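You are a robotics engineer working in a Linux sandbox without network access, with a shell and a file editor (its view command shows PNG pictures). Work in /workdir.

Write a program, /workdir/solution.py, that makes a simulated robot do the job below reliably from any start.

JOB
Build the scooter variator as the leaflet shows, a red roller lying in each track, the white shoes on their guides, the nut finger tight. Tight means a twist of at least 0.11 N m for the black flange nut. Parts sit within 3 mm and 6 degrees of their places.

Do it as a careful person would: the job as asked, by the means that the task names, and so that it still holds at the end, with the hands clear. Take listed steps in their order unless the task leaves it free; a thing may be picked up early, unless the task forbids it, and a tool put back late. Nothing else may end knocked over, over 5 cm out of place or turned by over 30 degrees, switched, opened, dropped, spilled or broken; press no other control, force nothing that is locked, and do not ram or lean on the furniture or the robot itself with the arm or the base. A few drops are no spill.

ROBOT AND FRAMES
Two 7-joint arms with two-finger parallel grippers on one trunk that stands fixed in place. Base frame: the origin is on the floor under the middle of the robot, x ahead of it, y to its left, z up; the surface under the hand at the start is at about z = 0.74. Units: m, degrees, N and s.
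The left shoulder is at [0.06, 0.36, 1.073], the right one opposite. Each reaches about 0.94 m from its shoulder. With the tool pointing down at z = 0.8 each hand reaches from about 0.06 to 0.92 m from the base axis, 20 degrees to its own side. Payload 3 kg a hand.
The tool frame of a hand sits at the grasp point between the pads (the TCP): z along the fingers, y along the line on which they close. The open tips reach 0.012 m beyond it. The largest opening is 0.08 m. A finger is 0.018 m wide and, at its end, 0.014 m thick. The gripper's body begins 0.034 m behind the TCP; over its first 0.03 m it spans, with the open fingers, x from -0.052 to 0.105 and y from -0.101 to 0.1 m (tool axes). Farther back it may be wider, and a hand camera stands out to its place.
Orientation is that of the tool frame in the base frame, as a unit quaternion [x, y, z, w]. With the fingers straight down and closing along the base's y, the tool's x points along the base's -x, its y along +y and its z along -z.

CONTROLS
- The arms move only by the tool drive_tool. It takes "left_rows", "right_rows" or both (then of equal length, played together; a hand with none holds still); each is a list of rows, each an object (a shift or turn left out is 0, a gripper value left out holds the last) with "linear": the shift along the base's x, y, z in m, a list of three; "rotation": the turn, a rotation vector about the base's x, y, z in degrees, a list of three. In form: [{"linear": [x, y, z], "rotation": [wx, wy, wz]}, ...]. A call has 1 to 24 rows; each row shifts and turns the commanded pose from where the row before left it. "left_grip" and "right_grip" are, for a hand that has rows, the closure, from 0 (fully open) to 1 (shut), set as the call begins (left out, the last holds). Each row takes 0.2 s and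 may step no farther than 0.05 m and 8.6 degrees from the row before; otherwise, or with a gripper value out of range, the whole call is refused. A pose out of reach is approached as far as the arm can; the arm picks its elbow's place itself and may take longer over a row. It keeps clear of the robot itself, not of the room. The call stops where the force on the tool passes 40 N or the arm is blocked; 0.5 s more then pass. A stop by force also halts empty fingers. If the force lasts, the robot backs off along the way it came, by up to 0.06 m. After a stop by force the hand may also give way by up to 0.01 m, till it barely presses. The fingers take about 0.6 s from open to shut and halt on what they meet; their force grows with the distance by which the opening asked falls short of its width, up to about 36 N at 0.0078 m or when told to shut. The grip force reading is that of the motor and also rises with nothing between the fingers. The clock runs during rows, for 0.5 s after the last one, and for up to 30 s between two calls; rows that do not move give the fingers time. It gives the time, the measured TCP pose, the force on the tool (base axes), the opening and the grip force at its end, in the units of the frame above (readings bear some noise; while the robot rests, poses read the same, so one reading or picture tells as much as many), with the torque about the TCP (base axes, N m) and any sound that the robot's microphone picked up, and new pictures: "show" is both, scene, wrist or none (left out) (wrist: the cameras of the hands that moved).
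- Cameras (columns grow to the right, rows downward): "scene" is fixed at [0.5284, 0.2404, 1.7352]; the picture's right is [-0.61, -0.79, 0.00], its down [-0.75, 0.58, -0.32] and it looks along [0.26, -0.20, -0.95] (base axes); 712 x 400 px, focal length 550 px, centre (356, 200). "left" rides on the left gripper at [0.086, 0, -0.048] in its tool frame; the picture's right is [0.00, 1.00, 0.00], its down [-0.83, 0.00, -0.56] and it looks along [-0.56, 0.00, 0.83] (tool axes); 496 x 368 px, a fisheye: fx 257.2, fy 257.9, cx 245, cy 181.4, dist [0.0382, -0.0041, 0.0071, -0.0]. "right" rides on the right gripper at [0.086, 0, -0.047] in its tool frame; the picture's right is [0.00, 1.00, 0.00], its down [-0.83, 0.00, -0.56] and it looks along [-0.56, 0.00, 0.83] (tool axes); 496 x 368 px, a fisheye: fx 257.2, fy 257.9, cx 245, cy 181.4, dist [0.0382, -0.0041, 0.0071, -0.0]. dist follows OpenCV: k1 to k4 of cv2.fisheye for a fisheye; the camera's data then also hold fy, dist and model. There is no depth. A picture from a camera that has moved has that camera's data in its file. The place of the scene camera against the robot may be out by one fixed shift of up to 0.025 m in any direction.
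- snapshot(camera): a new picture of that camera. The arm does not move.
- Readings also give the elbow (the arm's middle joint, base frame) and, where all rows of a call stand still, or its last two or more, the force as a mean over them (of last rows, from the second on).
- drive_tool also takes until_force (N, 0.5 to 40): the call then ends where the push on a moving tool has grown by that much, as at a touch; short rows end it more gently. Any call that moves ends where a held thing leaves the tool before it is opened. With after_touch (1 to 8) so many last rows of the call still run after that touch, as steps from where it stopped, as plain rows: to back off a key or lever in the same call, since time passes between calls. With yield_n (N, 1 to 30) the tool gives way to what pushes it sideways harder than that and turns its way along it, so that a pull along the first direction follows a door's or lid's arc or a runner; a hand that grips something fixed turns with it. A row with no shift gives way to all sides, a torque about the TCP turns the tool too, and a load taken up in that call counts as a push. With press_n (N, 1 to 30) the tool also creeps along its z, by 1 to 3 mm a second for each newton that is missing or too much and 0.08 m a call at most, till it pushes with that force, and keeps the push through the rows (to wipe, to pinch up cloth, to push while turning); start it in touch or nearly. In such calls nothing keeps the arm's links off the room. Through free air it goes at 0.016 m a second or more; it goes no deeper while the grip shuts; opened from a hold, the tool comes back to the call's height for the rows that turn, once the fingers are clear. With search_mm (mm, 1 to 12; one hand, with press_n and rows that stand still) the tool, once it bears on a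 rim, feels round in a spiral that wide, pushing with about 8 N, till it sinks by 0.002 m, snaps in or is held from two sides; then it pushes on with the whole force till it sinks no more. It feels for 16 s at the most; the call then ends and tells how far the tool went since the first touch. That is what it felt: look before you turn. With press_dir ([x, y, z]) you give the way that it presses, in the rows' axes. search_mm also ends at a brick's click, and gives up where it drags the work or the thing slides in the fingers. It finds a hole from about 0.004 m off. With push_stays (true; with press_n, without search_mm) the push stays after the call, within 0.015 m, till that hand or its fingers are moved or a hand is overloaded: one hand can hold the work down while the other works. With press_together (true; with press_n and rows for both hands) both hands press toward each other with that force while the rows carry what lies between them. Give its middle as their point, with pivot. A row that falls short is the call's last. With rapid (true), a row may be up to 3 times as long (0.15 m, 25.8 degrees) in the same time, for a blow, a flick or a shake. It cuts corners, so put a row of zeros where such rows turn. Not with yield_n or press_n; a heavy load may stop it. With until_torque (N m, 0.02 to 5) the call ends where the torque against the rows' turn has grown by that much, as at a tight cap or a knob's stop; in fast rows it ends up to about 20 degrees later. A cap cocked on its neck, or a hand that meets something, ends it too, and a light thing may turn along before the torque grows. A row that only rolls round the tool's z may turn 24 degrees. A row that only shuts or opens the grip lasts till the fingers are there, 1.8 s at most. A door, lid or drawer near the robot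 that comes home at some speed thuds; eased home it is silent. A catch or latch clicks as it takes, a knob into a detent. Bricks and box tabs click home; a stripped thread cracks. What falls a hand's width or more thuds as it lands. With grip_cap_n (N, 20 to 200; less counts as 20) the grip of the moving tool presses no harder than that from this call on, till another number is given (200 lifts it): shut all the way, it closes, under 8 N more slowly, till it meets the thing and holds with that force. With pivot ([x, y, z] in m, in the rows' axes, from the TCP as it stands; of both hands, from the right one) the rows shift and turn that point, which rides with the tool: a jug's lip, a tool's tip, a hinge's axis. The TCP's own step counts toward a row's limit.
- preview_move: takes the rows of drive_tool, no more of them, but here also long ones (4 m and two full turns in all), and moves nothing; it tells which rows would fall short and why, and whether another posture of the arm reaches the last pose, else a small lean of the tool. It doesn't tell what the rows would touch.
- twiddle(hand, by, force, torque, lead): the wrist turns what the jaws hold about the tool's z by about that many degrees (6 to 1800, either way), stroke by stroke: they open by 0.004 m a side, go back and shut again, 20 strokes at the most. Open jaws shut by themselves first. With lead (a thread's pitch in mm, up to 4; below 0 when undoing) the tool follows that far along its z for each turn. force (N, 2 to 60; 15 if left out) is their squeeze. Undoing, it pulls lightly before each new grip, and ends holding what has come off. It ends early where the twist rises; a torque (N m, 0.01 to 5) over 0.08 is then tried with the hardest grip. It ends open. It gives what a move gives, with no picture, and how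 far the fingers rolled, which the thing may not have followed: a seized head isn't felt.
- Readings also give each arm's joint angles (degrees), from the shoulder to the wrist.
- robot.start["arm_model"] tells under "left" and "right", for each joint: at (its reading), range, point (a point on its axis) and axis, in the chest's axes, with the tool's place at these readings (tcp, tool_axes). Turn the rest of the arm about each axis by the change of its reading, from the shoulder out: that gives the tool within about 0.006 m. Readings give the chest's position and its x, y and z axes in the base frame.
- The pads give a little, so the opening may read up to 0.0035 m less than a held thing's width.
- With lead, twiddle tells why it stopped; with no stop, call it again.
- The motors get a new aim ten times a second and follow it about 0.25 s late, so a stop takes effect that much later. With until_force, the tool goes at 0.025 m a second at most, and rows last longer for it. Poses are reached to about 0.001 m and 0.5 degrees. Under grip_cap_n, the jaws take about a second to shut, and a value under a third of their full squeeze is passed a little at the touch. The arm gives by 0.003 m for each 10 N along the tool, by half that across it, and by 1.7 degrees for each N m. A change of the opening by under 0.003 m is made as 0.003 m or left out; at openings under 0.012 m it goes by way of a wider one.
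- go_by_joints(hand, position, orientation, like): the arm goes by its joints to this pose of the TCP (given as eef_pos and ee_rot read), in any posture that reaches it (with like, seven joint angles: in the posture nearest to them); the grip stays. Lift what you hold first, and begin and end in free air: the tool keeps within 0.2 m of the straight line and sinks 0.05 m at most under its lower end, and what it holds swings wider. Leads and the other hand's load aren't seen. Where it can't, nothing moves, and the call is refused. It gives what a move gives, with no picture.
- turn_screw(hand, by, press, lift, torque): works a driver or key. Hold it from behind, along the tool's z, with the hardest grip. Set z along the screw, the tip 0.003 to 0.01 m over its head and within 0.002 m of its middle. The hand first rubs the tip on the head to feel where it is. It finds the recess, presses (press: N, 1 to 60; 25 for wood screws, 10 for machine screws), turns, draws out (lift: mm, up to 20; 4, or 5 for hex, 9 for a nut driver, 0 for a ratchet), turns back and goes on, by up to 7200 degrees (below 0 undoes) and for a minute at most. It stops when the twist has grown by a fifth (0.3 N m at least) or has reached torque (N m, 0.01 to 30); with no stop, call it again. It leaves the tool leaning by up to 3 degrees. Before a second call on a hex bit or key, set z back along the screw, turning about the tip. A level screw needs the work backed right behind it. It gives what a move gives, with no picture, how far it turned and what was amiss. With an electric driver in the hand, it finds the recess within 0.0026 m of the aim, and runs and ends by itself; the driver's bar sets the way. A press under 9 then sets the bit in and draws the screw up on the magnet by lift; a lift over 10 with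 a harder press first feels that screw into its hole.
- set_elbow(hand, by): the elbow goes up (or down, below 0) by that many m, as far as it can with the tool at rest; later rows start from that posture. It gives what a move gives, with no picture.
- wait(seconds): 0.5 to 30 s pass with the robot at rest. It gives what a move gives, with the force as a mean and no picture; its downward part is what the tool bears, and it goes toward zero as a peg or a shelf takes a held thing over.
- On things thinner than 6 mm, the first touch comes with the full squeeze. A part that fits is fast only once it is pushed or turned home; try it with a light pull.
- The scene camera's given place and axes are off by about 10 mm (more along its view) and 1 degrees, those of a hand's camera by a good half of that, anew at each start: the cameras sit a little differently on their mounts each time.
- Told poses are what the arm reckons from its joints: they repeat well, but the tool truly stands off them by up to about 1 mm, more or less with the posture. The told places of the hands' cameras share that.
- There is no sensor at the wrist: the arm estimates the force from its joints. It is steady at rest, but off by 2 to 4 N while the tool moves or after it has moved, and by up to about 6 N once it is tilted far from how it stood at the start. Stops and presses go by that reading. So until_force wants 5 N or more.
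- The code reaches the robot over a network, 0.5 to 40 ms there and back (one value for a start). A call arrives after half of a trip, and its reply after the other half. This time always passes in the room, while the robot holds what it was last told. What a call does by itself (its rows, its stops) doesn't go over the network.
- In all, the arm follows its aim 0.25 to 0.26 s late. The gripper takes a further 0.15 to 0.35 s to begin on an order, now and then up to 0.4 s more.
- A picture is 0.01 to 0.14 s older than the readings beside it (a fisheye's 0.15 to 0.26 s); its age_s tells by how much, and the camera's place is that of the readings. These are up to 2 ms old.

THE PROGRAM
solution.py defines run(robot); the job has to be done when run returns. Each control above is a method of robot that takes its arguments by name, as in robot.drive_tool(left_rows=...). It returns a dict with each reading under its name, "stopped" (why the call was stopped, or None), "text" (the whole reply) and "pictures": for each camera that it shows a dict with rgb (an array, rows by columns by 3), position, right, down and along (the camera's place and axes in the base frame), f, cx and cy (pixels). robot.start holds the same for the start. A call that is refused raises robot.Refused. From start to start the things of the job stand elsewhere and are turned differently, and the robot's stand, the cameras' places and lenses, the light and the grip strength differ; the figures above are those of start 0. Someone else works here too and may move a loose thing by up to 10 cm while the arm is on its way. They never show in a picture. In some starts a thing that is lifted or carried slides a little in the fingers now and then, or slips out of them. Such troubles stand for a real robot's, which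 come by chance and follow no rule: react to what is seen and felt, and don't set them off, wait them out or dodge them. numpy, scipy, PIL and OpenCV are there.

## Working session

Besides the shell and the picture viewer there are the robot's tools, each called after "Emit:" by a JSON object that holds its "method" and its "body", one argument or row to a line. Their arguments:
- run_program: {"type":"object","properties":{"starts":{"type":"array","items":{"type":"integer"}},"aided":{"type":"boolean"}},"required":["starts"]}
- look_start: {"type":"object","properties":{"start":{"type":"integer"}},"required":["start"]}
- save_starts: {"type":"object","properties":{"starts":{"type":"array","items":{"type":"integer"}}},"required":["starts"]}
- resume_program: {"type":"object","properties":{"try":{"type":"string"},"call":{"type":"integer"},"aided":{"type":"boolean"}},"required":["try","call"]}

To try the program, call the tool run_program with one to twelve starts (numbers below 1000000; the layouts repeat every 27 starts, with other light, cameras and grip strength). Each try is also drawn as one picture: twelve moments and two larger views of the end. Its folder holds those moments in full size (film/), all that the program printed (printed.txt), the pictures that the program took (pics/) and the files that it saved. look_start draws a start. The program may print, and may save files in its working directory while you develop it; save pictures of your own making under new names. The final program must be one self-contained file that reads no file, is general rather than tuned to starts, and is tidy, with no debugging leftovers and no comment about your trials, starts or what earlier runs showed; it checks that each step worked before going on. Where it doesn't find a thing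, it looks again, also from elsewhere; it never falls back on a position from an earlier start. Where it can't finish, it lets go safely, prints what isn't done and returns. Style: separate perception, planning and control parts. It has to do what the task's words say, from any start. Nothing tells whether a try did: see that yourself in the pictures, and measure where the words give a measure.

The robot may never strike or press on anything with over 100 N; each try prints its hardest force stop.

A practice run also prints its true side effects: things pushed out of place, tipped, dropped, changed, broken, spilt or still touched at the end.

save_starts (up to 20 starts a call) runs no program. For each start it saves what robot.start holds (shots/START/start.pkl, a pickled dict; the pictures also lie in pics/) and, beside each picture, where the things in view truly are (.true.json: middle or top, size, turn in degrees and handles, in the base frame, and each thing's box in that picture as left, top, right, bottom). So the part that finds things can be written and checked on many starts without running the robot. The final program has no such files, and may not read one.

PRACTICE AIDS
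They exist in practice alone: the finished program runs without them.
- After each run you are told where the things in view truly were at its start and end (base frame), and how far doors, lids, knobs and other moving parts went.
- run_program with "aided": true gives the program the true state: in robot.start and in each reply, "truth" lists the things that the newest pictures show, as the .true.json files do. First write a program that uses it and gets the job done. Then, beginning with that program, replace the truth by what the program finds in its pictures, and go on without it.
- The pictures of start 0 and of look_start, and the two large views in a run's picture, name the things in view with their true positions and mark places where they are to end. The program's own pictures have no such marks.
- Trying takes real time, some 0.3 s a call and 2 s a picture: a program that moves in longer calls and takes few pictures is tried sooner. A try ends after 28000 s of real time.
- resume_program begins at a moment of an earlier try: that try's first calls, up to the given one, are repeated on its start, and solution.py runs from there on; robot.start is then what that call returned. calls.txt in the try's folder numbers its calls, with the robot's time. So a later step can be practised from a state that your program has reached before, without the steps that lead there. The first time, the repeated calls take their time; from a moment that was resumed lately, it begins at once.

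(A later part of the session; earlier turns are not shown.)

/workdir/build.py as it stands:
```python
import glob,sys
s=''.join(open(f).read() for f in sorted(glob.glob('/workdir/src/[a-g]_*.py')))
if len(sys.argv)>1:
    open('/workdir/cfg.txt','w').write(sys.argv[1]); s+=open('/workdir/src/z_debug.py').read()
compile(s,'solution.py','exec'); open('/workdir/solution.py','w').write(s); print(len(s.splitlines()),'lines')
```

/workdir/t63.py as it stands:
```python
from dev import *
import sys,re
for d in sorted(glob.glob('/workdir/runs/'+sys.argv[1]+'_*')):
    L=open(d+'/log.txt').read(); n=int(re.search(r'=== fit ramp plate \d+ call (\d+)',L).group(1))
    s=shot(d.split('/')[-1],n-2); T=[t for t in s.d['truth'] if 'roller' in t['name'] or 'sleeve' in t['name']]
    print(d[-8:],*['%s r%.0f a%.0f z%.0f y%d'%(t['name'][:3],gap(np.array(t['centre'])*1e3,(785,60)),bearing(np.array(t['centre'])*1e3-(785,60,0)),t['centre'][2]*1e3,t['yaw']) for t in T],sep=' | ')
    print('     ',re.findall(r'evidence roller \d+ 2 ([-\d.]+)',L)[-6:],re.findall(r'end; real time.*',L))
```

```bash
cd /workdir; cut -c1-190 runs/061_start119/log.txt | head -90
```

```text
=== recover roller 30 call 95 clock None
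  #96 l 3 left_grip=0.47 | 804.4 70.7 827.7 F 0.1 -0.4 -0.3 w42.3  
  #97 l 2 | 801.7 69.3 857.3 F -0.9 1.1 -0.3 w42.3  
  #98 l 7 left_grip=0.0 | 774.2 47.0 896.7 F -1.2 0.6 1.1 w80.1  
  #99 l 1 show=wrist | 774.2 46.9 896.6 F -1.1 0.6 1.0 w80.1  
inspect 804.4 70.7 827.8 230
known: rol(854,281,757)0.74 rol(747,330,757)0.78 rol(854,380,757)0.73 rol(854,330,757)0.73 rol(755,380,757)0.76
  #100 l 6 left_grip=0.0 | 763.9 26.4 871.9 F 0.0 0.8 0.4 w80.1  
  #101 l 1 show=wrist | 764.1 26.6 872.0 F 0.1 0.9 0.4 w80.1  
 fixture 0.3 0.4 0.2 / 0.0 -0.0 -0.0 0.82
  #102 l 9 left_grip=0.0 | 784.3 58.7 866.7 F -0.1 0.2 0.4 w80.1  
  #103 l 1 show=wrist | 784.3 58.6 866.7 F -0.2 0.1 0.3 w80.1  
 fixture 0.2 0.0 -0.2 / 0.0 0.0 -0.0 0.82
 evidence roller 30 2 0.00
 evidence roller 90 2 0.00
 evidence roller 150 2 0.00
 evidence roller 210 2 0.00
 evidence roller 270 2 0.00
 evidence roller 330 2 -0.39
 seen roller -1 812.5 43.7 784.1 0.71 true -0.5 0.3 0.9 yaw 60
compared
known: rol(854,281,757)0.74 rol(747,330,757)0.78 rol(854,380,757)0.73 rol(854,330,757)0.73 rol(755,380,757)0.76 rol-1(812,44,784)0.71
=== fit roller 30 call 103 clock 201.8
pick left roller -1 812.5 43.7 784.1 w18 yaw -30 tilt -9 cant 0 skew 0 off -10 stretch 692
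  #104 l 12 left_grip=0.62 | 788.5 57.7 904.0 F -0.3 -0.2 0.4 w31.2  
  #105 l 4 | 800.0 51.0 824.2 F -0.5 -0.2 0.9 w31.2  
  #106 l 6 til_force=8 | 803.1 49.0 800.6 F 0.2 0.7 0.0 w31.2  
  #107 l 4 left_grip=1.0 | 803.0 49.0 801.8 F -4.0 4.5 8.1 w12.9  
put left roller 0 660.7 31.9 749.2
  #108 l 19 | 802.3 48.5 838.8 F -1.7 0.1 0.7 w0.0 stopped in row 3 (left hand): the held thing left the tool; the commanded pose is now the  
!!! Setback: the roller slipped out of the fingers.
=== recover roller 30 call 108 clock 218.5
  #109 l 3 left_grip=0.7 | 802.5 48.5 839.1 F -0.7 -0.2 0.3 w24.0  
  #110 l 2 | 798.3 50.5 868.3 F 0.2 -0.1 1.1 w24.0  
  #111 l 21 left_grip=0.0 | 771.1 25.1 897.3 F 0.3 1.6 1.4 w80.1  
  #112 l 1 show=wrist | 771.4 25.5 896.4 F 0.2 1.6 1.5 w80.1  
inspect 802.3 48.5 838.8 230
known: rol(854,281,757)0.74 rol(747,330,757)0.78 rol(854,380,757)0.73 rol(854,330,757)0.73 rol(755,380,757)0.76
  #113 l 6 left_grip=0.0 | 763.8 26.4 872.1 F -0.4 2.8 1.0 w80.1  
  #114 l 1 show=wrist | 763.8 26.4 872.2 F -0.4 2.7 1.0 w80.1  
 fixture 0.4 0.6 0.2 / 0.1 -0.0 0.0 0.82
  #115 l 9 left_grip=0.0 | 784.2 60.0 867.0 F -0.9 -0.7 -0.4 w80.1  
  #116 l 1 show=wrist | 784.1 59.8 867.1 F -0.9 -0.8 -0.4 w80.1  
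 fixture -0.2 0.2 -0.0 / 0.1 0.0 -0.0 0.81
 evidence roller 30 2 0.00
 evidence roller 90 2 0.00
 evidence roller 150 2 0.00
 evidence roller 210 2 0.00
 evidence roller 270 2 0.00
 evidence roller 330 2 -0.33
 seen roller -1 811.7 43.7 783.3 0.77 true 0.3 0.3 1.7 yaw -119
compared
known: rol(854,281,757)0.74 rol(747,330,757)0.78 rol(854,380,757)0.73 rol(854,330,757)0.73 rol(755,380,757)0.76 rol-1(812,44,783)0.77
=== fit roller 30 call 116 clock 233.6
pick left roller -1 811.7 43.7 783.3 w18 yaw -31 tilt -9 cant 0 skew 0 off -10 stretch 691
  #117 l 12 left_grip=0.62 | 788.3 57.0 903.9 F -0.4 0.1 0.3 w30.6  
  #118 l 4 | 799.5 51.6 823.7 F -1.4 0.2 -0.2 w30.6  
  #119 l 6 til_force=8 | 802.6 49.1 800.5 F -1.9 -0.2 0.1 w30.6  
  #120 l 4 left_grip=1.0 | 803.3 49.2 802.4 F -0.2 -0.9 3.3 w11.1  
put left roller 0 660.7 31.9 749.2
  #121 l 20 | 650.9 36.0 775.2 F -0.4 0.3 1.4 w0.0 stopped in row 19 (left hand): the held thing left the tool; the commanded pose is now the 
!!! Setback: the roller slipped out of the fingers.
=== recover roller 30 call 121 clock 253.5
  #122 l 3 left_grip=0.7 | 651.0 36.0 775.3 F -0.5 0.6 1.6 w24.0  
  #123 l 2 | 647.9 37.5 805.0 F -1.0 -0.4 1.3 w24.0  
  #124 l 15 left_grip=0.0 | 681.1 59.6 885.5 F -1.0 -1.9 -0.8 w79.8  
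  #125 l 1 show=wrist | 681.1 59.5 885.6 F -1.0 -1.9 -0.9 w79.8  
inspect 650.9 36.0 775.2 230
known: rol(854,281,757)0.74 rol(747,330,757)0.78 rol(854,380,757)0.73 rol(854,330,757)0.73 rol(755,380,757)0.76 rol1(686,9,747)0.97
  #126 l 24 left_grip=0.0 | 746.2 34.1 871.3 F -0.2 0.5 0.3 w79.8  
  #127 l 8 left_grip=0.0 | 763.8 26.1 871.6 F -0.8 0.9 -0.1 w79.8  
  #128 l 1 show=wrist | 763.9 26.2 871.8 F -0.7 0.9 -0.1 w79.8  
 fixture 0.2 0.5 0.2 / 0.0 -0.0 -0.0 0.82
  #129 l 9 left_grip=0.0 | 784.1 59.5 866.9 F -0.2 1.1 -0.6 w79.8  
  #130 l 1 show=wrist | 784.3 59.4 867.3 F 0.0 0.5 0.0 w79.8  
 fixture -0.1 -0.2 0.2 / 0.0 0.1 0.1 0.81
 evidence roller 30 2 0.00
 evidence roller 90 2 0.00
 evidence roller 150 2 0.00
 evidence roller 210 2 0.00
 evidence roller 270 2 0.00
 evidence roller 330 2 0.00
compared
known: rol(854,281,757)0.74 rol(747,330,757)0.78 rol(854,380,757)0.73 rol(854,330,757)0.73 rol(755,380,757)0.76 rol1(686,9,747)0.97
=== fit roller 30 call 130 clock 272.4
pick left roller 0 747.3 330.1 757.2 w14 yaw -91 tilt 0 cant 0 skew 0 off 4 stretch 608
  #131 l 9 left_grip=0.68 | 746.8 325.5 871.2 F -0.2 -0.3 0.5 w25.5  
  #132 l 1 show=wrist | 746.7 325.3 871.3 F -0.2 -0.4 0.6 w25.5  
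  #133 l 3 | 747.1 325.3 807.8 F -1.4 -0.3 0.7 w25.5  
  #134 l 1 show=wrist | 747.0 325.4 808.3 F -0.6 -0.2 0.6 w25.5  
```

```bash
cd /workdir; grep -n -B8 -A3 "slipped" runs/061_start119/log.txt | tail -16 | cut -c1-200; python build.py "{'upto':2,'cp':'runs/049_start90/cp104.pkl'}"
```

```text
63-=== recover roller 30 call 121 clock 253.5
64-  #122 l 3 left_grip=0.7 | 651.0 36.0 775.3 F -0.5 0.6 1.6 w24.0  
65-  #123 l 2 | 647.9 37.5 805.0 F -1.0 -0.4 1.3 w24.0  
--
265-  #252 l 2 | 664.5 -1.0 782.6 F 0.0 -0.7 0.5 w26.4  
266-  #253 l 6 til_force=8 | 665.0 0.3 758.4 F -0.6 0.1 0.6 w26.4  
267-  #254 l 4 left_grip=1.0 | 665.0 0.3 758.4 F -0.7 0.1 0.6 w13.2  
268-  #255 l 1 show=wrist | 665.0 0.3 758.4 F -0.7 0.1 0.5 w13.2  
269- gripped 0.1 -0.1 0.0 / 0.0 -0.0 -0.1 0.90 true 0.1 -0.2 -0.1 yaw 0
270-  #256 r 1 | 500.6 -420.0 1002.8 F 1.1 0.7 0.2 w28.8  j3=115
271-  #257 r go_by_joints position=[0.5, -0.42, 1.003] ientation=[0.0, 1.0, 0.0, 0.0] like=[0, 0, 0, 120, 0, 60, 0] | 499.7 -419.5 1002.5 F 0.2 -0.9 0.7 w28.8  
272-  #258 l 24 | 649.2 10.3 778.9 F -1.8 0.0 1.0 w0.0 stopped in row 19 (left hand): the held thing left the tool; the commanded pose is now the 
273:!!! Setback: the roller slipped out of the fingers.
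274-=== recover roller 30 call 258 clock 493.6
275-  #259 l 3 left_grip=0.7 | 649.4 10.1 778.9 F -1.6 -0.6 1.2 w24.0  
276-  #260 l 2 | 647.7 11.1 808.8 F -1.1 -0.3 0.2 w24.0  
2499 lines
```

Emit:
{"method": "resume_program", "body": {
  "try": "049_start90",
  "call": 104,
  "aided": true
}}

```text
start 90: the program ran to its end; ended at 654 s after 225 calls; force stops 0; side effects: none; picture: runs/062_start90/film.png
truly, at the start (base frame, m): pulley sleeve middle [0.662, -0.08, 0.761], turned -66.0 degrees; ramp plate middle [0.838, -0.074, 0.747], turned -93.0 degrees; red roller weight middle [0.755, 0.38, 0.757], turned -90.0 degrees; red roller weight middle [0.749, 0.306, 0.757], turned -90.0 degrees; red roller weight middle [0.755, 0.28, 0.757], turned -90.0 degrees; red roller weight middle [0.853, 0.358, 0.757], turned -90.0 degrees; red roller weight middle [0.855, 0.33, 0.757], turned -90.0 degrees; red roller weight middle [0.855, 0.28, 0.757], turned -90.0 degrees; white guide shoe middle [0.891, -0.186, 0.749], turned -5.0 degrees; white guide shoe middle [0.649, -0.201, 0.749], turned 13.0 degrees; white guide shoe middle [0.77, -0.168, 0.749], turned -23.0 degrees; black flange nut middle [0.812, -0.278, 0.746], turned -117.0 degrees
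truly, at the end (base frame, m): pulley sleeve middle [0.785, 0.06, 0.773], turned 8.0 degrees; ramp plate middle [0.838, -0.074, 0.747], turned -93.0 degrees; red roller weight middle [0.808, 0.073, 0.778], turned 30.0 degrees; red roller weight middle [0.763, 0.073, 0.778], turned -30.0 degrees; red roller weight middle [0.786, 0.086, 0.778], turned -90.0 degrees; red roller weight middle [0.785, 0.034, 0.778], turned 90.0 degrees; red roller weight middle [0.807, 0.047, 0.778], turned -30.0 degrees; red roller weight middle [0.762, 0.047, 0.778], turned 30.0 degrees; white guide shoe middle [0.891, -0.186, 0.749], turned -5.0 degrees; white guide shoe middle [0.649, -0.201, 0.749], turned 13.0 degrees; white guide shoe middle [0.77, -0.168, 0.749], turned -23.0 degrees; black flange nut middle [0.812, -0.278, 0.746], turned -117.0 degrees; black damper rubber middle [0.685, -0.492, 0.754], turned -90.0 degrees; black damper rubber middle [0.685, -0.577, 0.754], turned -90.0 degrees; black damper rubber middle [0.81, -0.492, 0.754], turned -90.0 degrees; black damper rubber middle [0.81, -0.577, 0.754], turned -90.0 degrees
#117 Setback: the fingers missed the roller.
#132 Setback: the fingers missed the roller.
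#148 Setback: a roller had strayed onto the fixture.
#160 Setback: the fingers missed the roller.
#181 Setback: a roller had strayed onto the fixture.
#326 The variator is built and its nut is tight.
```

```bash
cd /workdir; grep -v -E "evidence|fixture |known|show=wrist|left_grip=0.0 " runs/062_start90/log.txt | cut -c1-170 | head -100
```

```text
=== recover roller 30 call 104 clock None
  #105 l 3 left_grip=0.47 | 804.0 71.1 836.7 F -0.4 -0.5 -0.9 w42.2  
  #106 l 2 | 801.0 68.7 866.3 F 0.9 -1.4 -1.5 w42.2  
inspect 804.0 71.1 836.7 230
 seen roller -1 810.2 75.9 785.0 0.71 true -0.2 -0.9 -0.0 yaw -109
compared
=== fit roller 30 call 112 clock 225.1
pick left roller -1 810.2 75.9 785.0 w22 yaw 32 tilt -9 cant 0 skew 0 off -8 stretch 694
  #113 l 18 left_grip=0.57 | 788.3 61.6 903.5 F 0.1 1.3 -1.0 w34.7  
  #114 l 4 | 800.0 69.8 823.9 F 0.7 0.2 -1.4 w34.7  
  #115 l 6 til_force=8 | 803.7 71.0 801.5 F -0.4 0.2 -0.8 w34.7  
  #116 l 2 | 802.4 71.8 799.6 F 0.4 0.0 -0.3 w34.7  
  #117 l 4 left_grip=1.0 | 803.5 72.2 805.9 F 0.1 4.6 7.3 w0.0  
!!! Setback: the fingers missed the roller.
=== recover roller 30 call 117 clock 240.9
  #118 l 3 left_grip=0.7 | 803.2 72.1 806.3 F 2.3 1.1 -0.8 w24.0  
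  #119 l 2 | 798.1 68.4 829.8 F 1.4 0.3 -0.6 w24.0  
  #120 l 2 | 799.1 70.1 835.5 F 0.2 -0.1 -1.9 w24.0  
inspect 803.5 72.2 805.9 230
 seen roller -1 812.5 76.7 784.5 0.74 true -0.5 0.3 0.5 yaw -121
compared
=== fit roller 30 call 127 clock 265.7
pick left roller -1 812.5 76.7 784.5 w22 yaw -149 tilt 6 cant 0 skew 0 off 10 stretch 700
  #128 l 12 left_grip=0.57 | 794.5 67.0 905.1 F 0.8 0.2 -0.4 w34.6  
  #129 l 4 | 800.7 68.5 823.5 F 2.4 -1.4 -0.6 w34.6  
  #130 l 6 til_force=8 | 804.5 72.0 799.8 F 0.3 0.1 -0.2 w34.6  
  #131 l 2 | 803.6 71.2 799.3 F 0.8 0.5 -1.2 w34.6  
  #132 l 4 left_grip=1.0 | 804.9 72.3 806.5 F -4.1 2.3 10.2 w0.0  
!!! Setback: the fingers missed the roller.
=== recover roller 30 call 132 clock 280.1
  #133 l 3 left_grip=0.7 | 803.3 74.7 807.2 F -10.8 6.1 4.1 w21.4  
  #134 l 2 | 800.4 69.1 829.8 F 0.0 -1.2 -1.2 w24.0  
  #135 l 2 | 800.0 73.3 836.9 F 0.2 -0.3 -0.8 w24.0  
inspect 804.9 72.3 806.5 230
 seen roller -1 811.7 75.8 785.4 0.80 true 0.3 0.2 -0.4 yaw -122
compared
=== fit roller 30 call 141 clock 294.2
push left roller -1 811.7 75.8 785.4 by -9.2 -9.2 0.0 axis [ 0.13 -0.22 -0.97]
  #142 l 9 left_grip=1.0 | 824.2 112.8 864.3 F 2.0 -1.1 0.4 w0.0  
  #143 l 2 | 828.7 103.2 828.7 F -0.4 0.2 -0.2 w0.0  
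  #144 l 6 til_force=8 | 831.6 99.5 807.3 F 1.7 -0.6 1.1 w0.0  
  #145 l 4 til_force=8 | 823.3 89.6 806.4 F -0.3 0.9 0.8 w0.0  
  #146 l 3 | 817.5 97.8 844.4 F 0.6 -0.1 0.8 w0.0  
inspect 802.5 66.6 785.4 170
!!! Setback: a roller had strayed onto the fixture.
=== recover roller 30 call 148 clock 309.8
  #150 l 2 | 754.3 29.7 867.9 F 1.9 -0.2 -2.5 w79.9  
inspect 767.3 40.7 842.6 230
 seen roller -1 810.1 75.8 785.6 0.75 true -0.1 -0.8 -0.6 yaw -125
compared
=== fit roller 30 call 156 clock 329.3
pick left roller -1 810.1 75.8 785.6 w22 yaw 32 tilt -9 cant 0 skew 0 off -8 stretch 694
  #157 l 18 left_grip=0.57 | 789.6 62.6 903.3 F 1.4 -0.7 -0.3 w34.1  
  #158 l 4 | 799.2 69.5 825.1 F -0.5 -0.3 -0.8 w34.1  
  #159 l 7 til_force=8 | 802.6 71.3 799.9 F 1.4 0.3 0.7 w34.1  
  #160 l 4 left_grip=1.0 | 804.1 72.0 805.9 F -2.4 3.5 7.8 w0.0  
!!! Setback: the fingers missed the roller.
=== recover roller 30 call 160 clock 344.4
  #161 l 3 left_grip=0.7 | 802.7 74.0 807.0 F -8.8 6.0 3.4 w21.6  
  #162 l 2 | 799.2 68.2 830.0 F -0.7 -0.4 0.2 w24.0  
  #163 l 2 | 799.1 71.6 836.2 F 0.1 -0.2 -0.9 w24.0  
inspect 804.1 72.0 805.9 230
 seen roller -1 810.8 76.4 785.4 0.75 true 1.2 0.6 -0.4 yaw -138
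compared
=== fit roller 30 call 170 clock 365.8
pick left roller -1 810.8 76.4 785.4 w18 yaw -19 tilt -16 cant 12 skew 0 off 6 stretch 674
  #171 l 12 left_grip=0.62 | 784.1 75.0 900.0 F 0.4 -1.0 0.5 w30.2  
  #172 l 4 | 808.8 75.7 823.1 F 0.1 0.2 -0.7 w30.2  
  #173 l 6 til_force=8 | 815.3 75.8 801.8 F -0.5 0.9 3.1 w30.4  
  #174 l 2 | 815.0 75.7 801.9 F -5.2 1.4 6.3 w30.4  
  #175 l 2 | 815.2 75.7 801.7 F -6.4 1.4 8.9 w30.4  
  #176 l 4 left_grip=1.0 | 816.5 75.8 801.7 F -3.5 1.9 9.5 w18.0  
put left roller 0 628.7 144.2 749.0
  #177 l 21 | 640.8 139.2 757.4 F 1.1 -0.9 -1.8 w16.7  
  #178 l 2 | 643.0 139.0 763.5 F 1.4 -1.7 -3.3 w16.7  
  #179 l 5 til_force=6 | 642.4 139.7 756.8 F 0.1 -0.8 1.3 w16.7  
  #180 l 3 left_grip=0.64 | 642.1 139.6 755.4 F 0.2 -1.5 -1.3 w28.7  
  #181 l 2 | 657.7 130.2 779.4 F 0.3 -0.8 -1.5 w28.7  
!!! Setback: a roller had strayed onto the fixture.
=== recover roller 30 call 181 clock 393.4
  #182 l 3 left_grip=0.57 | 657.7 130.6 779.1 F -0.2 -1.2 -0.8 w34.7  
  #183 l 2 | 658.0 130.1 809.7 F 2.7 -2.5 -1.4 w34.7  
inspect 657.7 130.2 779.4 230
compared
=== fit roller 30 call 189 clock 406.6
pick left roller 0 628.7 144.2 749.0 w14 yaw 60 tilt 0 cant 0 skew 0 off 4 stretch 532
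  #190 l 21 left_grip=0.68 | 631.5 147.6 864.0 F 1.1 -1.3 -0.1 w26.4  
  #192 l 3 | 631.2 147.8 799.7 F -0.3 0.6 -1.8 w26.4  
 seen roller 0 629.6 147.0 749.0 0.83 true 0.4 0.0 0.0 yaw -123
  #194 l 2 | 632.1 150.9 782.5 F 2.3 1.2 -1.3 w26.4  
  #195 l 6 til_force=8 | 632.1 150.7 758.8 F 1.6 -0.9 -1.6 w26.4  
  #196 l 4 left_grip=1.0 | 632.0 150.7 758.7 F 1.4 -0.9 -1.7 w13.3  
 gripped 0.0 0.1 0.0 / 0.0 -0.0 0.1 0.81 true 0.3 0.1 0.0 yaw -122
  #198 l 24 | 703.6 160.4 764.3 F 1.4 0.0 -1.0 w13.3  
  #199 l 21 | 802.9 72.9 827.2 F 1.0 -0.2 0.1 w13.3  
 in hand -0.0 0.0 -0.0 / -0.0 -0.0 0.1 0.72 true 0.4 0.5 -0.9 yaw 30
  #201 l 4 til_force=7 | 804.3 70.8 812.9 F 0.6 -0.1 0.0 w13.3  
 in hand -1.3 -0.1 2.0 / -0.0 23.7 -0.0 0.92 true 1.0 1.0 1.6 yaw 29
  #203 l 2 | 803.9 70.9 810.7 F 2.2 1.2 0.3 w13.3  
  #204 l 4 til_force=7 | 804.0 71.1 800.0 F -0.5 -0.2 0.0 w13.3  
```

```bash
cd /workdir; cp -r src src_v14; python build.py "{}"
```

```text
2499 lines
```

Emit:
{"method": "run_program", "body": {
  "starts": [135,136,137,138,139,140,141],
  "aided": true
}}

```text
start 135: the program ran to its end; ended at 987 s after 386 calls; force stops 0; side effects: none; picture: runs/063_start135/film.png
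truly, at the start (base frame, m): pulley sleeve middle [0.665, -0.001, 0.761], turned -65.0 degrees; ramp plate middle [0.869, -0.165, 0.747], turned -63.0 degrees; red roller weight middle [0.755, 0.38, 0.757], turned -90.0 degrees; red roller weight middle [0.755, 0.33, 0.757], turned -90.0 degrees; red roller weight middle [0.755, 0.28, 0.757], turned -90.0 degrees; red roller weight middle [0.855, 0.38, 0.757], turned -90.0 degrees; red roller weight middle [0.848, 0.33, 0.757], turned -90.0 degrees; red roller weight middle [0.855, 0.28, 0.757], turned -90.0 degrees; white guide shoe middle [0.679, -0.193, 0.749], turned -14.0 degrees; white guide shoe middle [0.664, -0.239, 0.749], turned 26.0 degrees; white guide shoe middle [0.741, -0.312, 0.749], turned 25.0 degrees; black flange nut middle [0.91, -0.28, 0.746], turned -77.0 degrees
truly, at the end (base frame, m): ramp plate middle [0.785, 0.06, 0.801], turned 149.0 degrees; white guide shoe middle [0.825, 0.06, 0.799], turned -1.0 degrees; white guide shoe middle [0.765, 0.026, 0.799], turned -120.0 degrees; white guide shoe middle [0.766, 0.095, 0.799], turned 120.0 degrees; black flange nut middle [0.785, 0.06, 0.815], turned 62.0 degrees; black damper rubber middle [0.685, -0.492, 0.754], turned -90.0 degrees; black damper rubber middle [0.685, -0.577, 0.754], turned -90.0 degrees; black damper rubber middle [0.81, -0.492, 0.754], turned -90.0 degrees; black damper rubber middle [0.81, -0.577, 0.754], turned -90.0 degrees
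#385 The variator is built and its nut is tight.

start 136: the program ran to its end; ended at 919 s after 402 calls; force stops 0; side effects: none; picture: runs/063_start136/film.png
truly, at the start (base frame, m): pulley sleeve middle [0.767, -0.12, 0.761], turned -127.0 degrees; ramp plate middle [0.901, -0.122, 0.747], turned -83.0 degrees; red roller weight middle [0.759, 0.351, 0.757], turned 90.0 degrees; red roller weight middle [0.755, 0.33, 0.757], turned -90.0 degrees; red roller weight middle [0.763, 0.304, 0.757], turned -90.0 degrees; red roller weight middle [0.851, 0.38, 0.757], turned -90.0 degrees; red roller weight middle [0.855, 0.33, 0.757], turned -90.0 degrees; red roller weight middle [0.855, 0.28, 0.757], turned -90.0 degrees; white guide shoe middle [0.691, -0.11, 0.749], turned 5.0 degrees; white guide shoe middle [0.72, -0.23, 0.749], turned 28.0 degrees; white guide shoe middle [0.653, -0.206, 0.749], turned 24.0 degrees; black flange nut middle [0.793, -0.207, 0.746], turned -92.0 degrees
truly, at the end (base frame, m): ramp plate middle [0.785, 0.06, 0.801], turned -91.0 degrees; white guide shoe middle [0.825, 0.06, 0.799], turned -1.0 degrees; white guide shoe middle [0.766, 0.095, 0.799], turned 120.0 degrees; white guide shoe middle [0.765, 0.026, 0.799], turned -121.0 degrees; black flange nut middle [0.785, 0.06, 0.815], turned -118.0 degrees; black damper rubber middle [0.685, -0.492, 0.754], turned -90.0 degrees; black damper rubber middle [0.685, -0.577, 0.754], turned -90.0 degrees; black damper rubber middle [0.81, -0.492, 0.754], turned -90.0 degrees; black damper rubber middle [0.81, -0.577, 0.754], turned -90.0 degrees
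#220 Setback: the ramp plate slipped out of the fingers.
#401 The variator is built and its nut is tight.

start 137: the program ran to its end; ended at 972 s after 426 calls; force stops 0; side effects: none; picture: runs/063_start137/film.png
truly, at the start (base frame, m): pulley sleeve middle [0.683, -0.128, 0.761], turned -104.0 degrees; ramp plate middle [0.828, -0.126, 0.747], turned -90.0 degrees; red roller weight middle [0.755, 0.38, 0.757], turned -90.0 degrees; red roller weight middle [0.755, 0.33, 0.757], turned -90.0 degrees; red roller weight middle [0.754, 0.28, 0.757], turned -90.0 degrees; red roller weight middle [0.855, 0.38, 0.757], turned -90.0 degrees; red roller weight middle [0.857, 0.33, 0.757], turned -90.0 degrees; red roller weight middle [0.857, 0.287, 0.757], turned -87.0 degrees; white guide shoe middle [0.711, -0.201, 0.749], turned 17.0 degrees; white guide shoe middle [0.745, -0.123, 0.749], turned -2.0 degrees; white guide shoe middle [0.769, -0.292, 0.749], turned 3.0 degrees; black flange nut middle [0.712, -0.263, 0.746], turned -102.0 degrees
truly, at the end (base frame, m): ramp plate middle [0.785, 0.06, 0.801], turned 30.0 degrees; red roller weight middle [0.762, 0.047, 0.778], turned 30.0 degrees; white guide shoe middle [0.766, 0.095, 0.799], turned 120.0 degrees; white guide shoe middle [0.825, 0.06, 0.799], turned -1.0 degrees; white guide shoe middle [0.765, 0.026, 0.799], turned -121.0 degrees; black flange nut middle [0.785, 0.06, 0.815], turned -2.0 degrees; black damper rubber middle [0.685, -0.492, 0.754], turned -90.0 degrees; black damper rubber middle [0.685, -0.577, 0.754], turned -90.0 degrees; black damper rubber middle [0.81, -0.492, 0.754], turned -90.0 degrees; black damper rubber middle [0.81, -0.577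, 0.754], turned -90.0 degrees
#374 Setback: the nut sits badly in the fingers.
#425 The variator is built and its nut is tight.

start 138: the program ran to its end; ended at 851 s after 362 calls; force stops 0; side effects: none; picture: runs/063_start138/film.png
truly, at the start (base frame, m): pulley sleeve middle [0.68, -0.001, 0.761], turned -67.0 degrees; ramp plate middle [0.831, -0.164, 0.747], turned -87.0 degrees; red roller weight middle [0.755, 0.38, 0.757], turned -90.0 degrees; red roller weight middle [0.755, 0.33, 0.757], turned -90.0 degrees; red roller weight middle [0.755, 0.28, 0.757], turned -90.0 degrees; red roller weight middle [0.854, 0.38, 0.757], turned -90.0 degrees; red roller weight middle [0.855, 0.33, 0.757], turned -90.0 degrees; red roller weight middle [0.855, 0.28, 0.757], turned -90.0 degrees; white guide shoe middle [0.706, -0.107, 0.749], turned -3.0 degrees; white guide shoe middle [0.7, -0.232, 0.749], turned -10.0 degrees; white guide shoe middle [0.656, -0.162, 0.749], turned 1.0 degrees; black flange nut middle [0.916, -0.199, 0.746], turned -82.0 degrees
truly, at the end (base frame, m): ramp plate middle [0.785, 0.06, 0.801], turned 29.0 degrees; red roller weight middle [0.762, 0.047, 0.778], turned 30.0 degrees; white guide shoe middle [0.825, 0.06, 0.799], turned -1.0 degrees; white guide shoe middle [0.765, 0.026, 0.799], turned -120.0 degrees; white guide shoe middle [0.766, 0.095, 0.799], turned 120.0 degrees; black flange nut middle [0.785, 0.06, 0.815], turned 61.0 degrees; black damper rubber middle [0.685, -0.492, 0.754], turned -90.0 degrees; black damper rubber middle [0.685, -0.577, 0.754], turned -90.0 degrees; black damper rubber middle [0.81, -0.492, 0.754], turned -90.0 degrees; black damper rubber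 middle [0.81, -0.577, 0.754], turned -90.0 degrees
#361 The variator is built and its nut is tight.

start 139: the program ran to its end; ended at 1159 s after 479 calls; force stops 0; side effects: none; picture: runs/063_start139/film.png
truly, at the start (base frame, m): pulley sleeve middle [0.616, 0.034, 0.761], turned -83.0 degrees; ramp plate middle [0.869, -0.152, 0.747], turned -75.0 degrees; red roller weight middle [0.755, 0.38, 0.757], turned -90.0 degrees; red roller weight middle [0.755, 0.33, 0.757], turned -90.0 degrees; red roller weight middle [0.755, 0.28, 0.757], turned -90.0 degrees; red roller weight middle [0.855, 0.38, 0.757], turned -90.0 degrees; red roller weight middle [0.855, 0.33, 0.757], turned -90.0 degrees; red roller weight middle [0.856, 0.28, 0.757], turned -90.0 degrees; white guide shoe middle [0.74, -0.063, 0.749], turned 2.0 degrees; white guide shoe middle [0.656, -0.118, 0.749], turned 26.0 degrees; white guide shoe middle [0.625, -0.274, 0.749], turned 10.0 degrees; black flange nut middle [0.762, -0.312, 0.746], turned -68.0 degrees
truly, at the end (base frame, m): ramp plate middle [0.785, 0.06, 0.801], turned 29.0 degrees; red roller weight middle [0.762, 0.048, 0.778], turned 30.0 degrees; white guide shoe middle [0.766, 0.095, 0.799], turned 120.0 degrees; white guide shoe middle [0.825, 0.06, 0.799], turned -1.0 degrees; white guide shoe middle [0.765, 0.026, 0.799], turned -121.0 degrees; black flange nut middle [0.785, 0.06, 0.815], turned -61.0 degrees; black damper rubber middle [0.685, -0.492, 0.754], turned -90.0 degrees; black damper rubber middle [0.685, -0.577, 0.754], turned -90.0 degrees; black damper rubber middle [0.81, -0.492, 0.754], turned -90.0 degrees; black damper rubber middle [0.81, -0.577, 0.754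], turned -90.0 degrees
#142 Setback: the roller slipped out of the fingers.
#284 Setback: the shoe slipped out of the fingers.
#478 The variator is built and its nut is tight.

start 140: the program ran to its end; ended at 852 s after 380 calls; force stops 0; side effects: none; picture: runs/063_start140/film.png
truly, at the start (base frame, m): pulley sleeve middle [0.693, -0.102, 0.761], turned -64.0 degrees; ramp plate middle [0.854, -0.076, 0.747], turned -82.0 degrees; red roller weight middle [0.755, 0.38, 0.757], turned -90.0 degrees; red roller weight middle [0.755, 0.33, 0.757], turned -90.0 degrees; red roller weight middle [0.755, 0.28, 0.757], turned -90.0 degrees; red roller weight middle [0.855, 0.38, 0.757], turned -90.0 degrees; red roller weight middle [0.855, 0.33, 0.757], turned -90.0 degrees; red roller weight middle [0.855, 0.28, 0.757], turned -90.0 degrees; white guide shoe middle [0.624, -0.149, 0.749], turned -34.0 degrees; white guide shoe middle [0.716, -0.169, 0.749], turned 36.0 degrees; white guide shoe middle [0.781, -0.238, 0.749], turned 27.0 degrees; black flange nut middle [0.831, -0.276, 0.746], turned -92.0 degrees
truly, at the end (base frame, m): ramp plate middle [0.785, 0.06, 0.801], turned 29.0 degrees; white guide shoe middle [0.825, 0.06, 0.799], turned 0.0 degrees; white guide shoe middle [0.766, 0.095, 0.799], turned 120.0 degrees; white guide shoe middle [0.765, 0.025, 0.799], turned -120.0 degrees; black flange nut middle [0.785, 0.06, 0.815], turned 59.0 degrees; black damper rubber middle [0.685, -0.492, 0.754], turned -90.0 degrees; black damper rubber middle [0.685, -0.577, 0.754], turned -90.0 degrees; black damper rubber middle [0.81, -0.492, 0.754], turned -90.0 degrees; black damper rubber middle [0.81, -0.577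, 0.754], turned -90.0 degrees
#379 The variator is built and its nut is tight.

start 141: the program ran to its end; ended at 868 s after 378 calls; force stops 0; side effects: none; picture: runs/063_start141/film.png
truly, at the start (base frame, m): pulley sleeve middle [0.702, -0.082, 0.761], turned -79.0 degrees; ramp plate middle [0.852, -0.157, 0.747], turned -79.0 degrees; red roller weight middle [0.755, 0.38, 0.757], turned -90.0 degrees; red roller weight middle [0.755, 0.33, 0.757], turned -90.0 degrees; red roller weight middle [0.755, 0.28, 0.757], turned -90.0 degrees; red roller weight middle [0.855, 0.38, 0.757], turned -90.0 degrees; red roller weight middle [0.855, 0.33, 0.757], turned -90.0 degrees; red roller weight middle [0.849, 0.28, 0.757], turned -90.0 degrees; white guide shoe middle [0.63, -0.117, 0.749], turned -34.0 degrees; white guide shoe middle [0.794, -0.247, 0.749], turned -22.0 degrees; white guide shoe middle [0.707, -0.269, 0.749], turned -17.0 degrees; black flange nut middle [0.878, -0.264, 0.746], turned -64.0 degrees
truly, at the end (base frame, m): ramp plate middle [0.785, 0.06, 0.801], turned 29.0 degrees; red roller weight middle [0.762, 0.047, 0.778], turned 30.0 degrees; white guide shoe middle [0.825, 0.06, 0.799], turned -1.0 degrees; white guide shoe middle [0.766, 0.095, 0.799], turned 119.0 degrees; white guide shoe middle [0.765, 0.026, 0.799], turned -120.0 degrees; black flange nut middle [0.785, 0.06, 0.815], turned 121.0 degrees; black damper rubber middle [0.685, -0.492, 0.754], turned -90.0 degrees; black damper rubber middle [0.685, -0.577, 0.754], turned -90.0 degrees; black damper rubber middle [0.81, -0.492, 0.754], turned -90.0 degrees; black damper rubber middle [0.81, -0.577, 0.754], turned -90.0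 degrees
#377 The variator is built and its nut is tight.
```

```bash
cd /workdir; python t63.py 063 2>&1 | tail -20; grep -n -B28 -A32 "sits badly" runs/063_start137/log.txt | grep -v -E "known" | cut -c1-170; grep -h "evidence roller" runs/063_*/log.txt | awk '$4==2 && $5>0.05{print $5}' | sort -n | head -5
```

```text
start135 | pul r0 a0 z773 y-7 | red r26 a32 z778 y-150 | red r26 a88 z778 y-90 | red r26 a149 z778 y-30 | red r26 a-92 z778 y-90 | red r26 a-151 z778 y30 | red r26 a-28 z778 y-30
      ['0.68', '0.91', '0.84', '0.70', '0.89', '0.77'] ['end; real time 602 clock 987.0']
start136 | pul r0 a0 z773 y-52 | red r26 a-151 z778 y-150 | red r26 a149 z778 y-30 | red r26 a31 z778 y-150 | red r26 a90 z778 y-90 | red r26 a-90 z778 y-90 | red r26 a-29 z778 y-29
      ['0.68', '0.87', '0.80', '0.70', '0.90', '0.76'] ['end; real time 547 clock 919.1']
start137 | pul r0 a0 z773 y-103 | red r26 a149 z778 y-30 | red r26 a29 z778 y-150 | red r26 a90 z778 y-90 | red r26 a-151 z778 y30 | red r26 a-90 z778 y-90 | red r26 a-31 z778 y-30
      ['0.78', '0.78', '0.64', '0.68', '0.87', '0.68'] ['end; real time 615 clock 971.6']
start138 | pul r0 a0 z773 y114 | red r26 a29 z778 y-150 | red r26 a148 z778 y-30 | red r26 a90 z778 y-90 | red r26 a-151 z778 y30 | red r26 a-31 z778 y150 | red r26 a-90 z778 y-90
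      ['0.73', '0.91', '0.76', '0.69', '0.91', '0.77'] ['end; real time 523 clock 850.7']
start139 | pul r0 a0 z773 y72 | red r26 a88 z778 y-90 | red r26 a149 z778 y-30 | red r26 a31 z778 y-150 | red r26 a-31 z778 y-30 | red r26 a-152 z778 y30 | red r26 a-90 z778 y-90
      ['0.73', '0.87', '0.67', '0.70', '0.89', '0.68'] ['end; real time 730 clock 1158.9']
start140 | pul r0 a0 z773 y-5 | red r26 a29 z778 y-150 | red r26 a149 z778 y-30 | red r26 a88 z778 y-90 | red r26 a-92 z778 y-90 | red r26 a-151 z778 y30 | red r26 a-29 z778 y151
      ['0.89', '0.67', '0.78', '0.86', '0.73', '0.77'] ['end; real time 492 clock 852.2']
start141 | pul r0 a0 z773 y-109 | red r26 a90 z778 y90 | red r26 a29 z778 y-150 | red r26 a149 z778 y-30 | red r26 a-29 z778 y150 | red r26 a-90 z778 y-90 | red r26 a-151 z778 y30
      ['0.88', '0.86', '0.72', '0.81', '0.78', '0.71'] ['end; real time 519 clock 868.0']
516-  #354 r 3 | 713.4 -263.8 798.7 F 0.3 0.9 0.0 w29.5  
517-  #355 r 1 show=wrist | 713.4 -263.8 798.8 F 0.4 0.8 -0.1 w29.5  
518- seen nut 0 712.5 -264.2 746.0 0.76 true -0.5 1.2 0.0 yaw -102
519-  #356 r 2 | 711.9 -263.5 779.7 F 0.1 1.6 -0.3 w29.5  
520-  #357 r 6 til_force=8 | 712.5 -264.6 755.7 F 0.5 0.4 1.2 w29.5  
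521-  #358 r 4 ight_grip=1.0 | 712.5 -264.6 755.7 F 0.6 0.3 1.2 w16.5  
522-put right nut 0 613.0 -175.8 746.0
523-  #359 r 11 | 612.9 -175.3 763.0 F 0.3 0.7 0.3 w16.5  
524-  #360 r 6 til_force=6 | 613.1 -175.6 755.9 F 0.2 0.7 1.1 w16.5 stopped in row 6 (right hand): the force on the tool changed by as much as was asked; the  
525-  #361 r 3 ight_grip=0.64 | 613.1 -175.6 755.8 F 0.3 0.8 0.7 w28.5  
526-  #362 r 2 | 612.9 -175.5 785.3 F 0.5 1.8 0.4 w28.5  
527-pick left nut 0 613.0 -175.8 746.0 w17 yaw -120 tilt 0 cant 0 skew 0 off 0 stretch 691
528-  #363 r 21 | 499.0 -420.7 1003.5 F -0.1 1.4 0.3 w28.5  
529-  #364 l 22 left_grip=0.64 | 614.8 -176.2 861.5 F 0.5 -0.6 1.0 w29.5  
530-  #365 l 1 show=wrist | 614.5 -176.3 861.1 F -0.1 -0.6 0.1 w29.5  
531-  #366 l 3 | 612.8 -175.6 797.7 F -0.6 -0.7 0.6 w29.5  
532-  #367 l 1 show=wrist | 612.9 -175.6 797.9 F -0.6 -0.7 0.8 w29.5  
533- seen nut 0 612.9 -173.6 745.9 0.73 true 0.1 -0.4 0.1 yaw -89
534-  #368 l 2 | 612.4 -173.8 779.8 F 0.3 -0.4 -0.1 w29.5  
535-  #369 l 6 til_force=8 | 613.0 -174.0 755.6 F 0.0 -0.4 1.1 w29.5  
536-  #370 l 4 left_grip=1.0 | 613.0 -174.0 755.5 F 0.0 -0.4 1.0 w16.3  
537-  #371 l 1 show=wrist | 613.0 -174.0 755.5 F -0.2 -0.5 0.9 w16.3  
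538- gripped -0.3 -0.0 -0.0 / 0.0 0.1 -0.0 0.70 true -0.0 -1.1 1.2 yaw -88
539-  #372 l 24 | 785.2 60.0 858.5 F 0.0 -0.6 0.5 w16.1  
540-  #373 l 1 | 785.0 60.0 858.3 F 0.2 -0.3 0.4 w16.1  
541-  #374 l 1 show=wrist | 784.9 60.0 858.3 F 0.1 -0.3 0.5 w16.1  
542- in hand 0.1 0.0 5.3 / -0.0 6.4 0.0 0.73 true 1.3 0.0 0.7 yaw 30
543- fixture -0.0 -0.2 -0.1 / -0.0 -0.0 0.0 0.76
544:!!! Setback: the nut sits badly in the fingers.
545-=== recover nut 0 call 374 clock 698.1
546-put left nut 0 661.0 64.2 746.0
547-  #375 l 15 | 660.1 64.3 766.8 F -0.7 -0.7 0.5 w16.1  
548-  #376 l 5 til_force=6 | 659.4 64.0 761.7 F 0.1 -0.5 0.4 w16.1 stopped in row 4 (left hand): the force on the tool changed by as much as was asked; the c 
549-  #377 l 3 left_grip=0.65 | 659.4 64.0 761.7 F 0.2 -0.5 0.5 w28.1  
550-  #378 l 2 | 655.9 64.4 791.8 F 0.2 -1.9 -0.2 w28.1  
551-  #379 l 22 left_grip=0.0 | 765.8 25.1 888.8 F -0.5 -2.9 -0.5 w79.8  
552-  #380 l 1 show=wrist | 765.9 25.2 888.8 F -0.4 -3.1 -0.5 w79.8  
553-inspect 784.9 60.0 858.3 230
555-  #381 l 3 left_grip=0.0 | 764.0 24.5 865.1 F -0.2 -3.5 0.6 w79.8  
556-  #382 l 1 show=wrist | 763.9 24.5 865.2 F -0.2 -3.6 0.7 w79.8  
557- fixture -0.2 0.4 0.3 / -0.0 -0.0 0.0 0.85
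558-  #383 l 9 left_grip=0.0 | 783.8 55.0 861.6 F 0.8 -1.7 0.8 w79.8  
559-  #384 l 1 show=wrist | 783.8 54.8 861.5 F 0.7 -1.8 0.8 w79.8  
560- fixture -0.4 0.1 -0.2 / 0.0 0.0 -0.1 0.69
561- evidence nut 0 2 0.19
562- seen nothing
563- seen nothing
564-compared
566-=== fit nut 0 call 384 clock 728.6
567-pick left nut 0 661.0 64.2 746.0 w17 yaw -0 tilt 0 cant 0 skew 0 off 0 stretch 592
568-  #385 l 7 left_grip=0.0 | 657.8 51.8 800.1 F -0.2 -0.8 0.2 w79.8  
569-  #386 l 1 show=wrist | 658.0 51.9 800.3 F -0.4 -1.0 0.2 w79.8  
570-  #387 l 18 left_grip=0.0 | 674.2 67.9 800.8 F -0.8 -0.1 0.7 w79.8  
571-  #388 l 1 show=wrist | 674.2 67.9 800.8 F -1.0 -0.1 0.6 w79.8  
572-  #389 l 24 left_grip=0.0 | 657.6 72.6 801.2 F -0.6 -0.9 0.7 w79.8  
573-  #390 l 10 left_grip=0.0 | 651.2 74.3 801.3 F -0.1 -1.2 -0.2 w79.8  
574-  #391 l 1 show=wrist | 651.2 74.0 801.4 F 0.0 -1.2 -0.2 w79.8  
575-  #392 l 24 left_grip=0.64 | 658.1 66.9 801.5 F 0.4 -0.2 0.0 w28.8  
576-  #393 l 7 left_grip=0.64 | 660.5 64.8 860.0 F 0.2 -0.4 0.3 w28.8  
0.64
0.64
0.67
0.67
0.67
```

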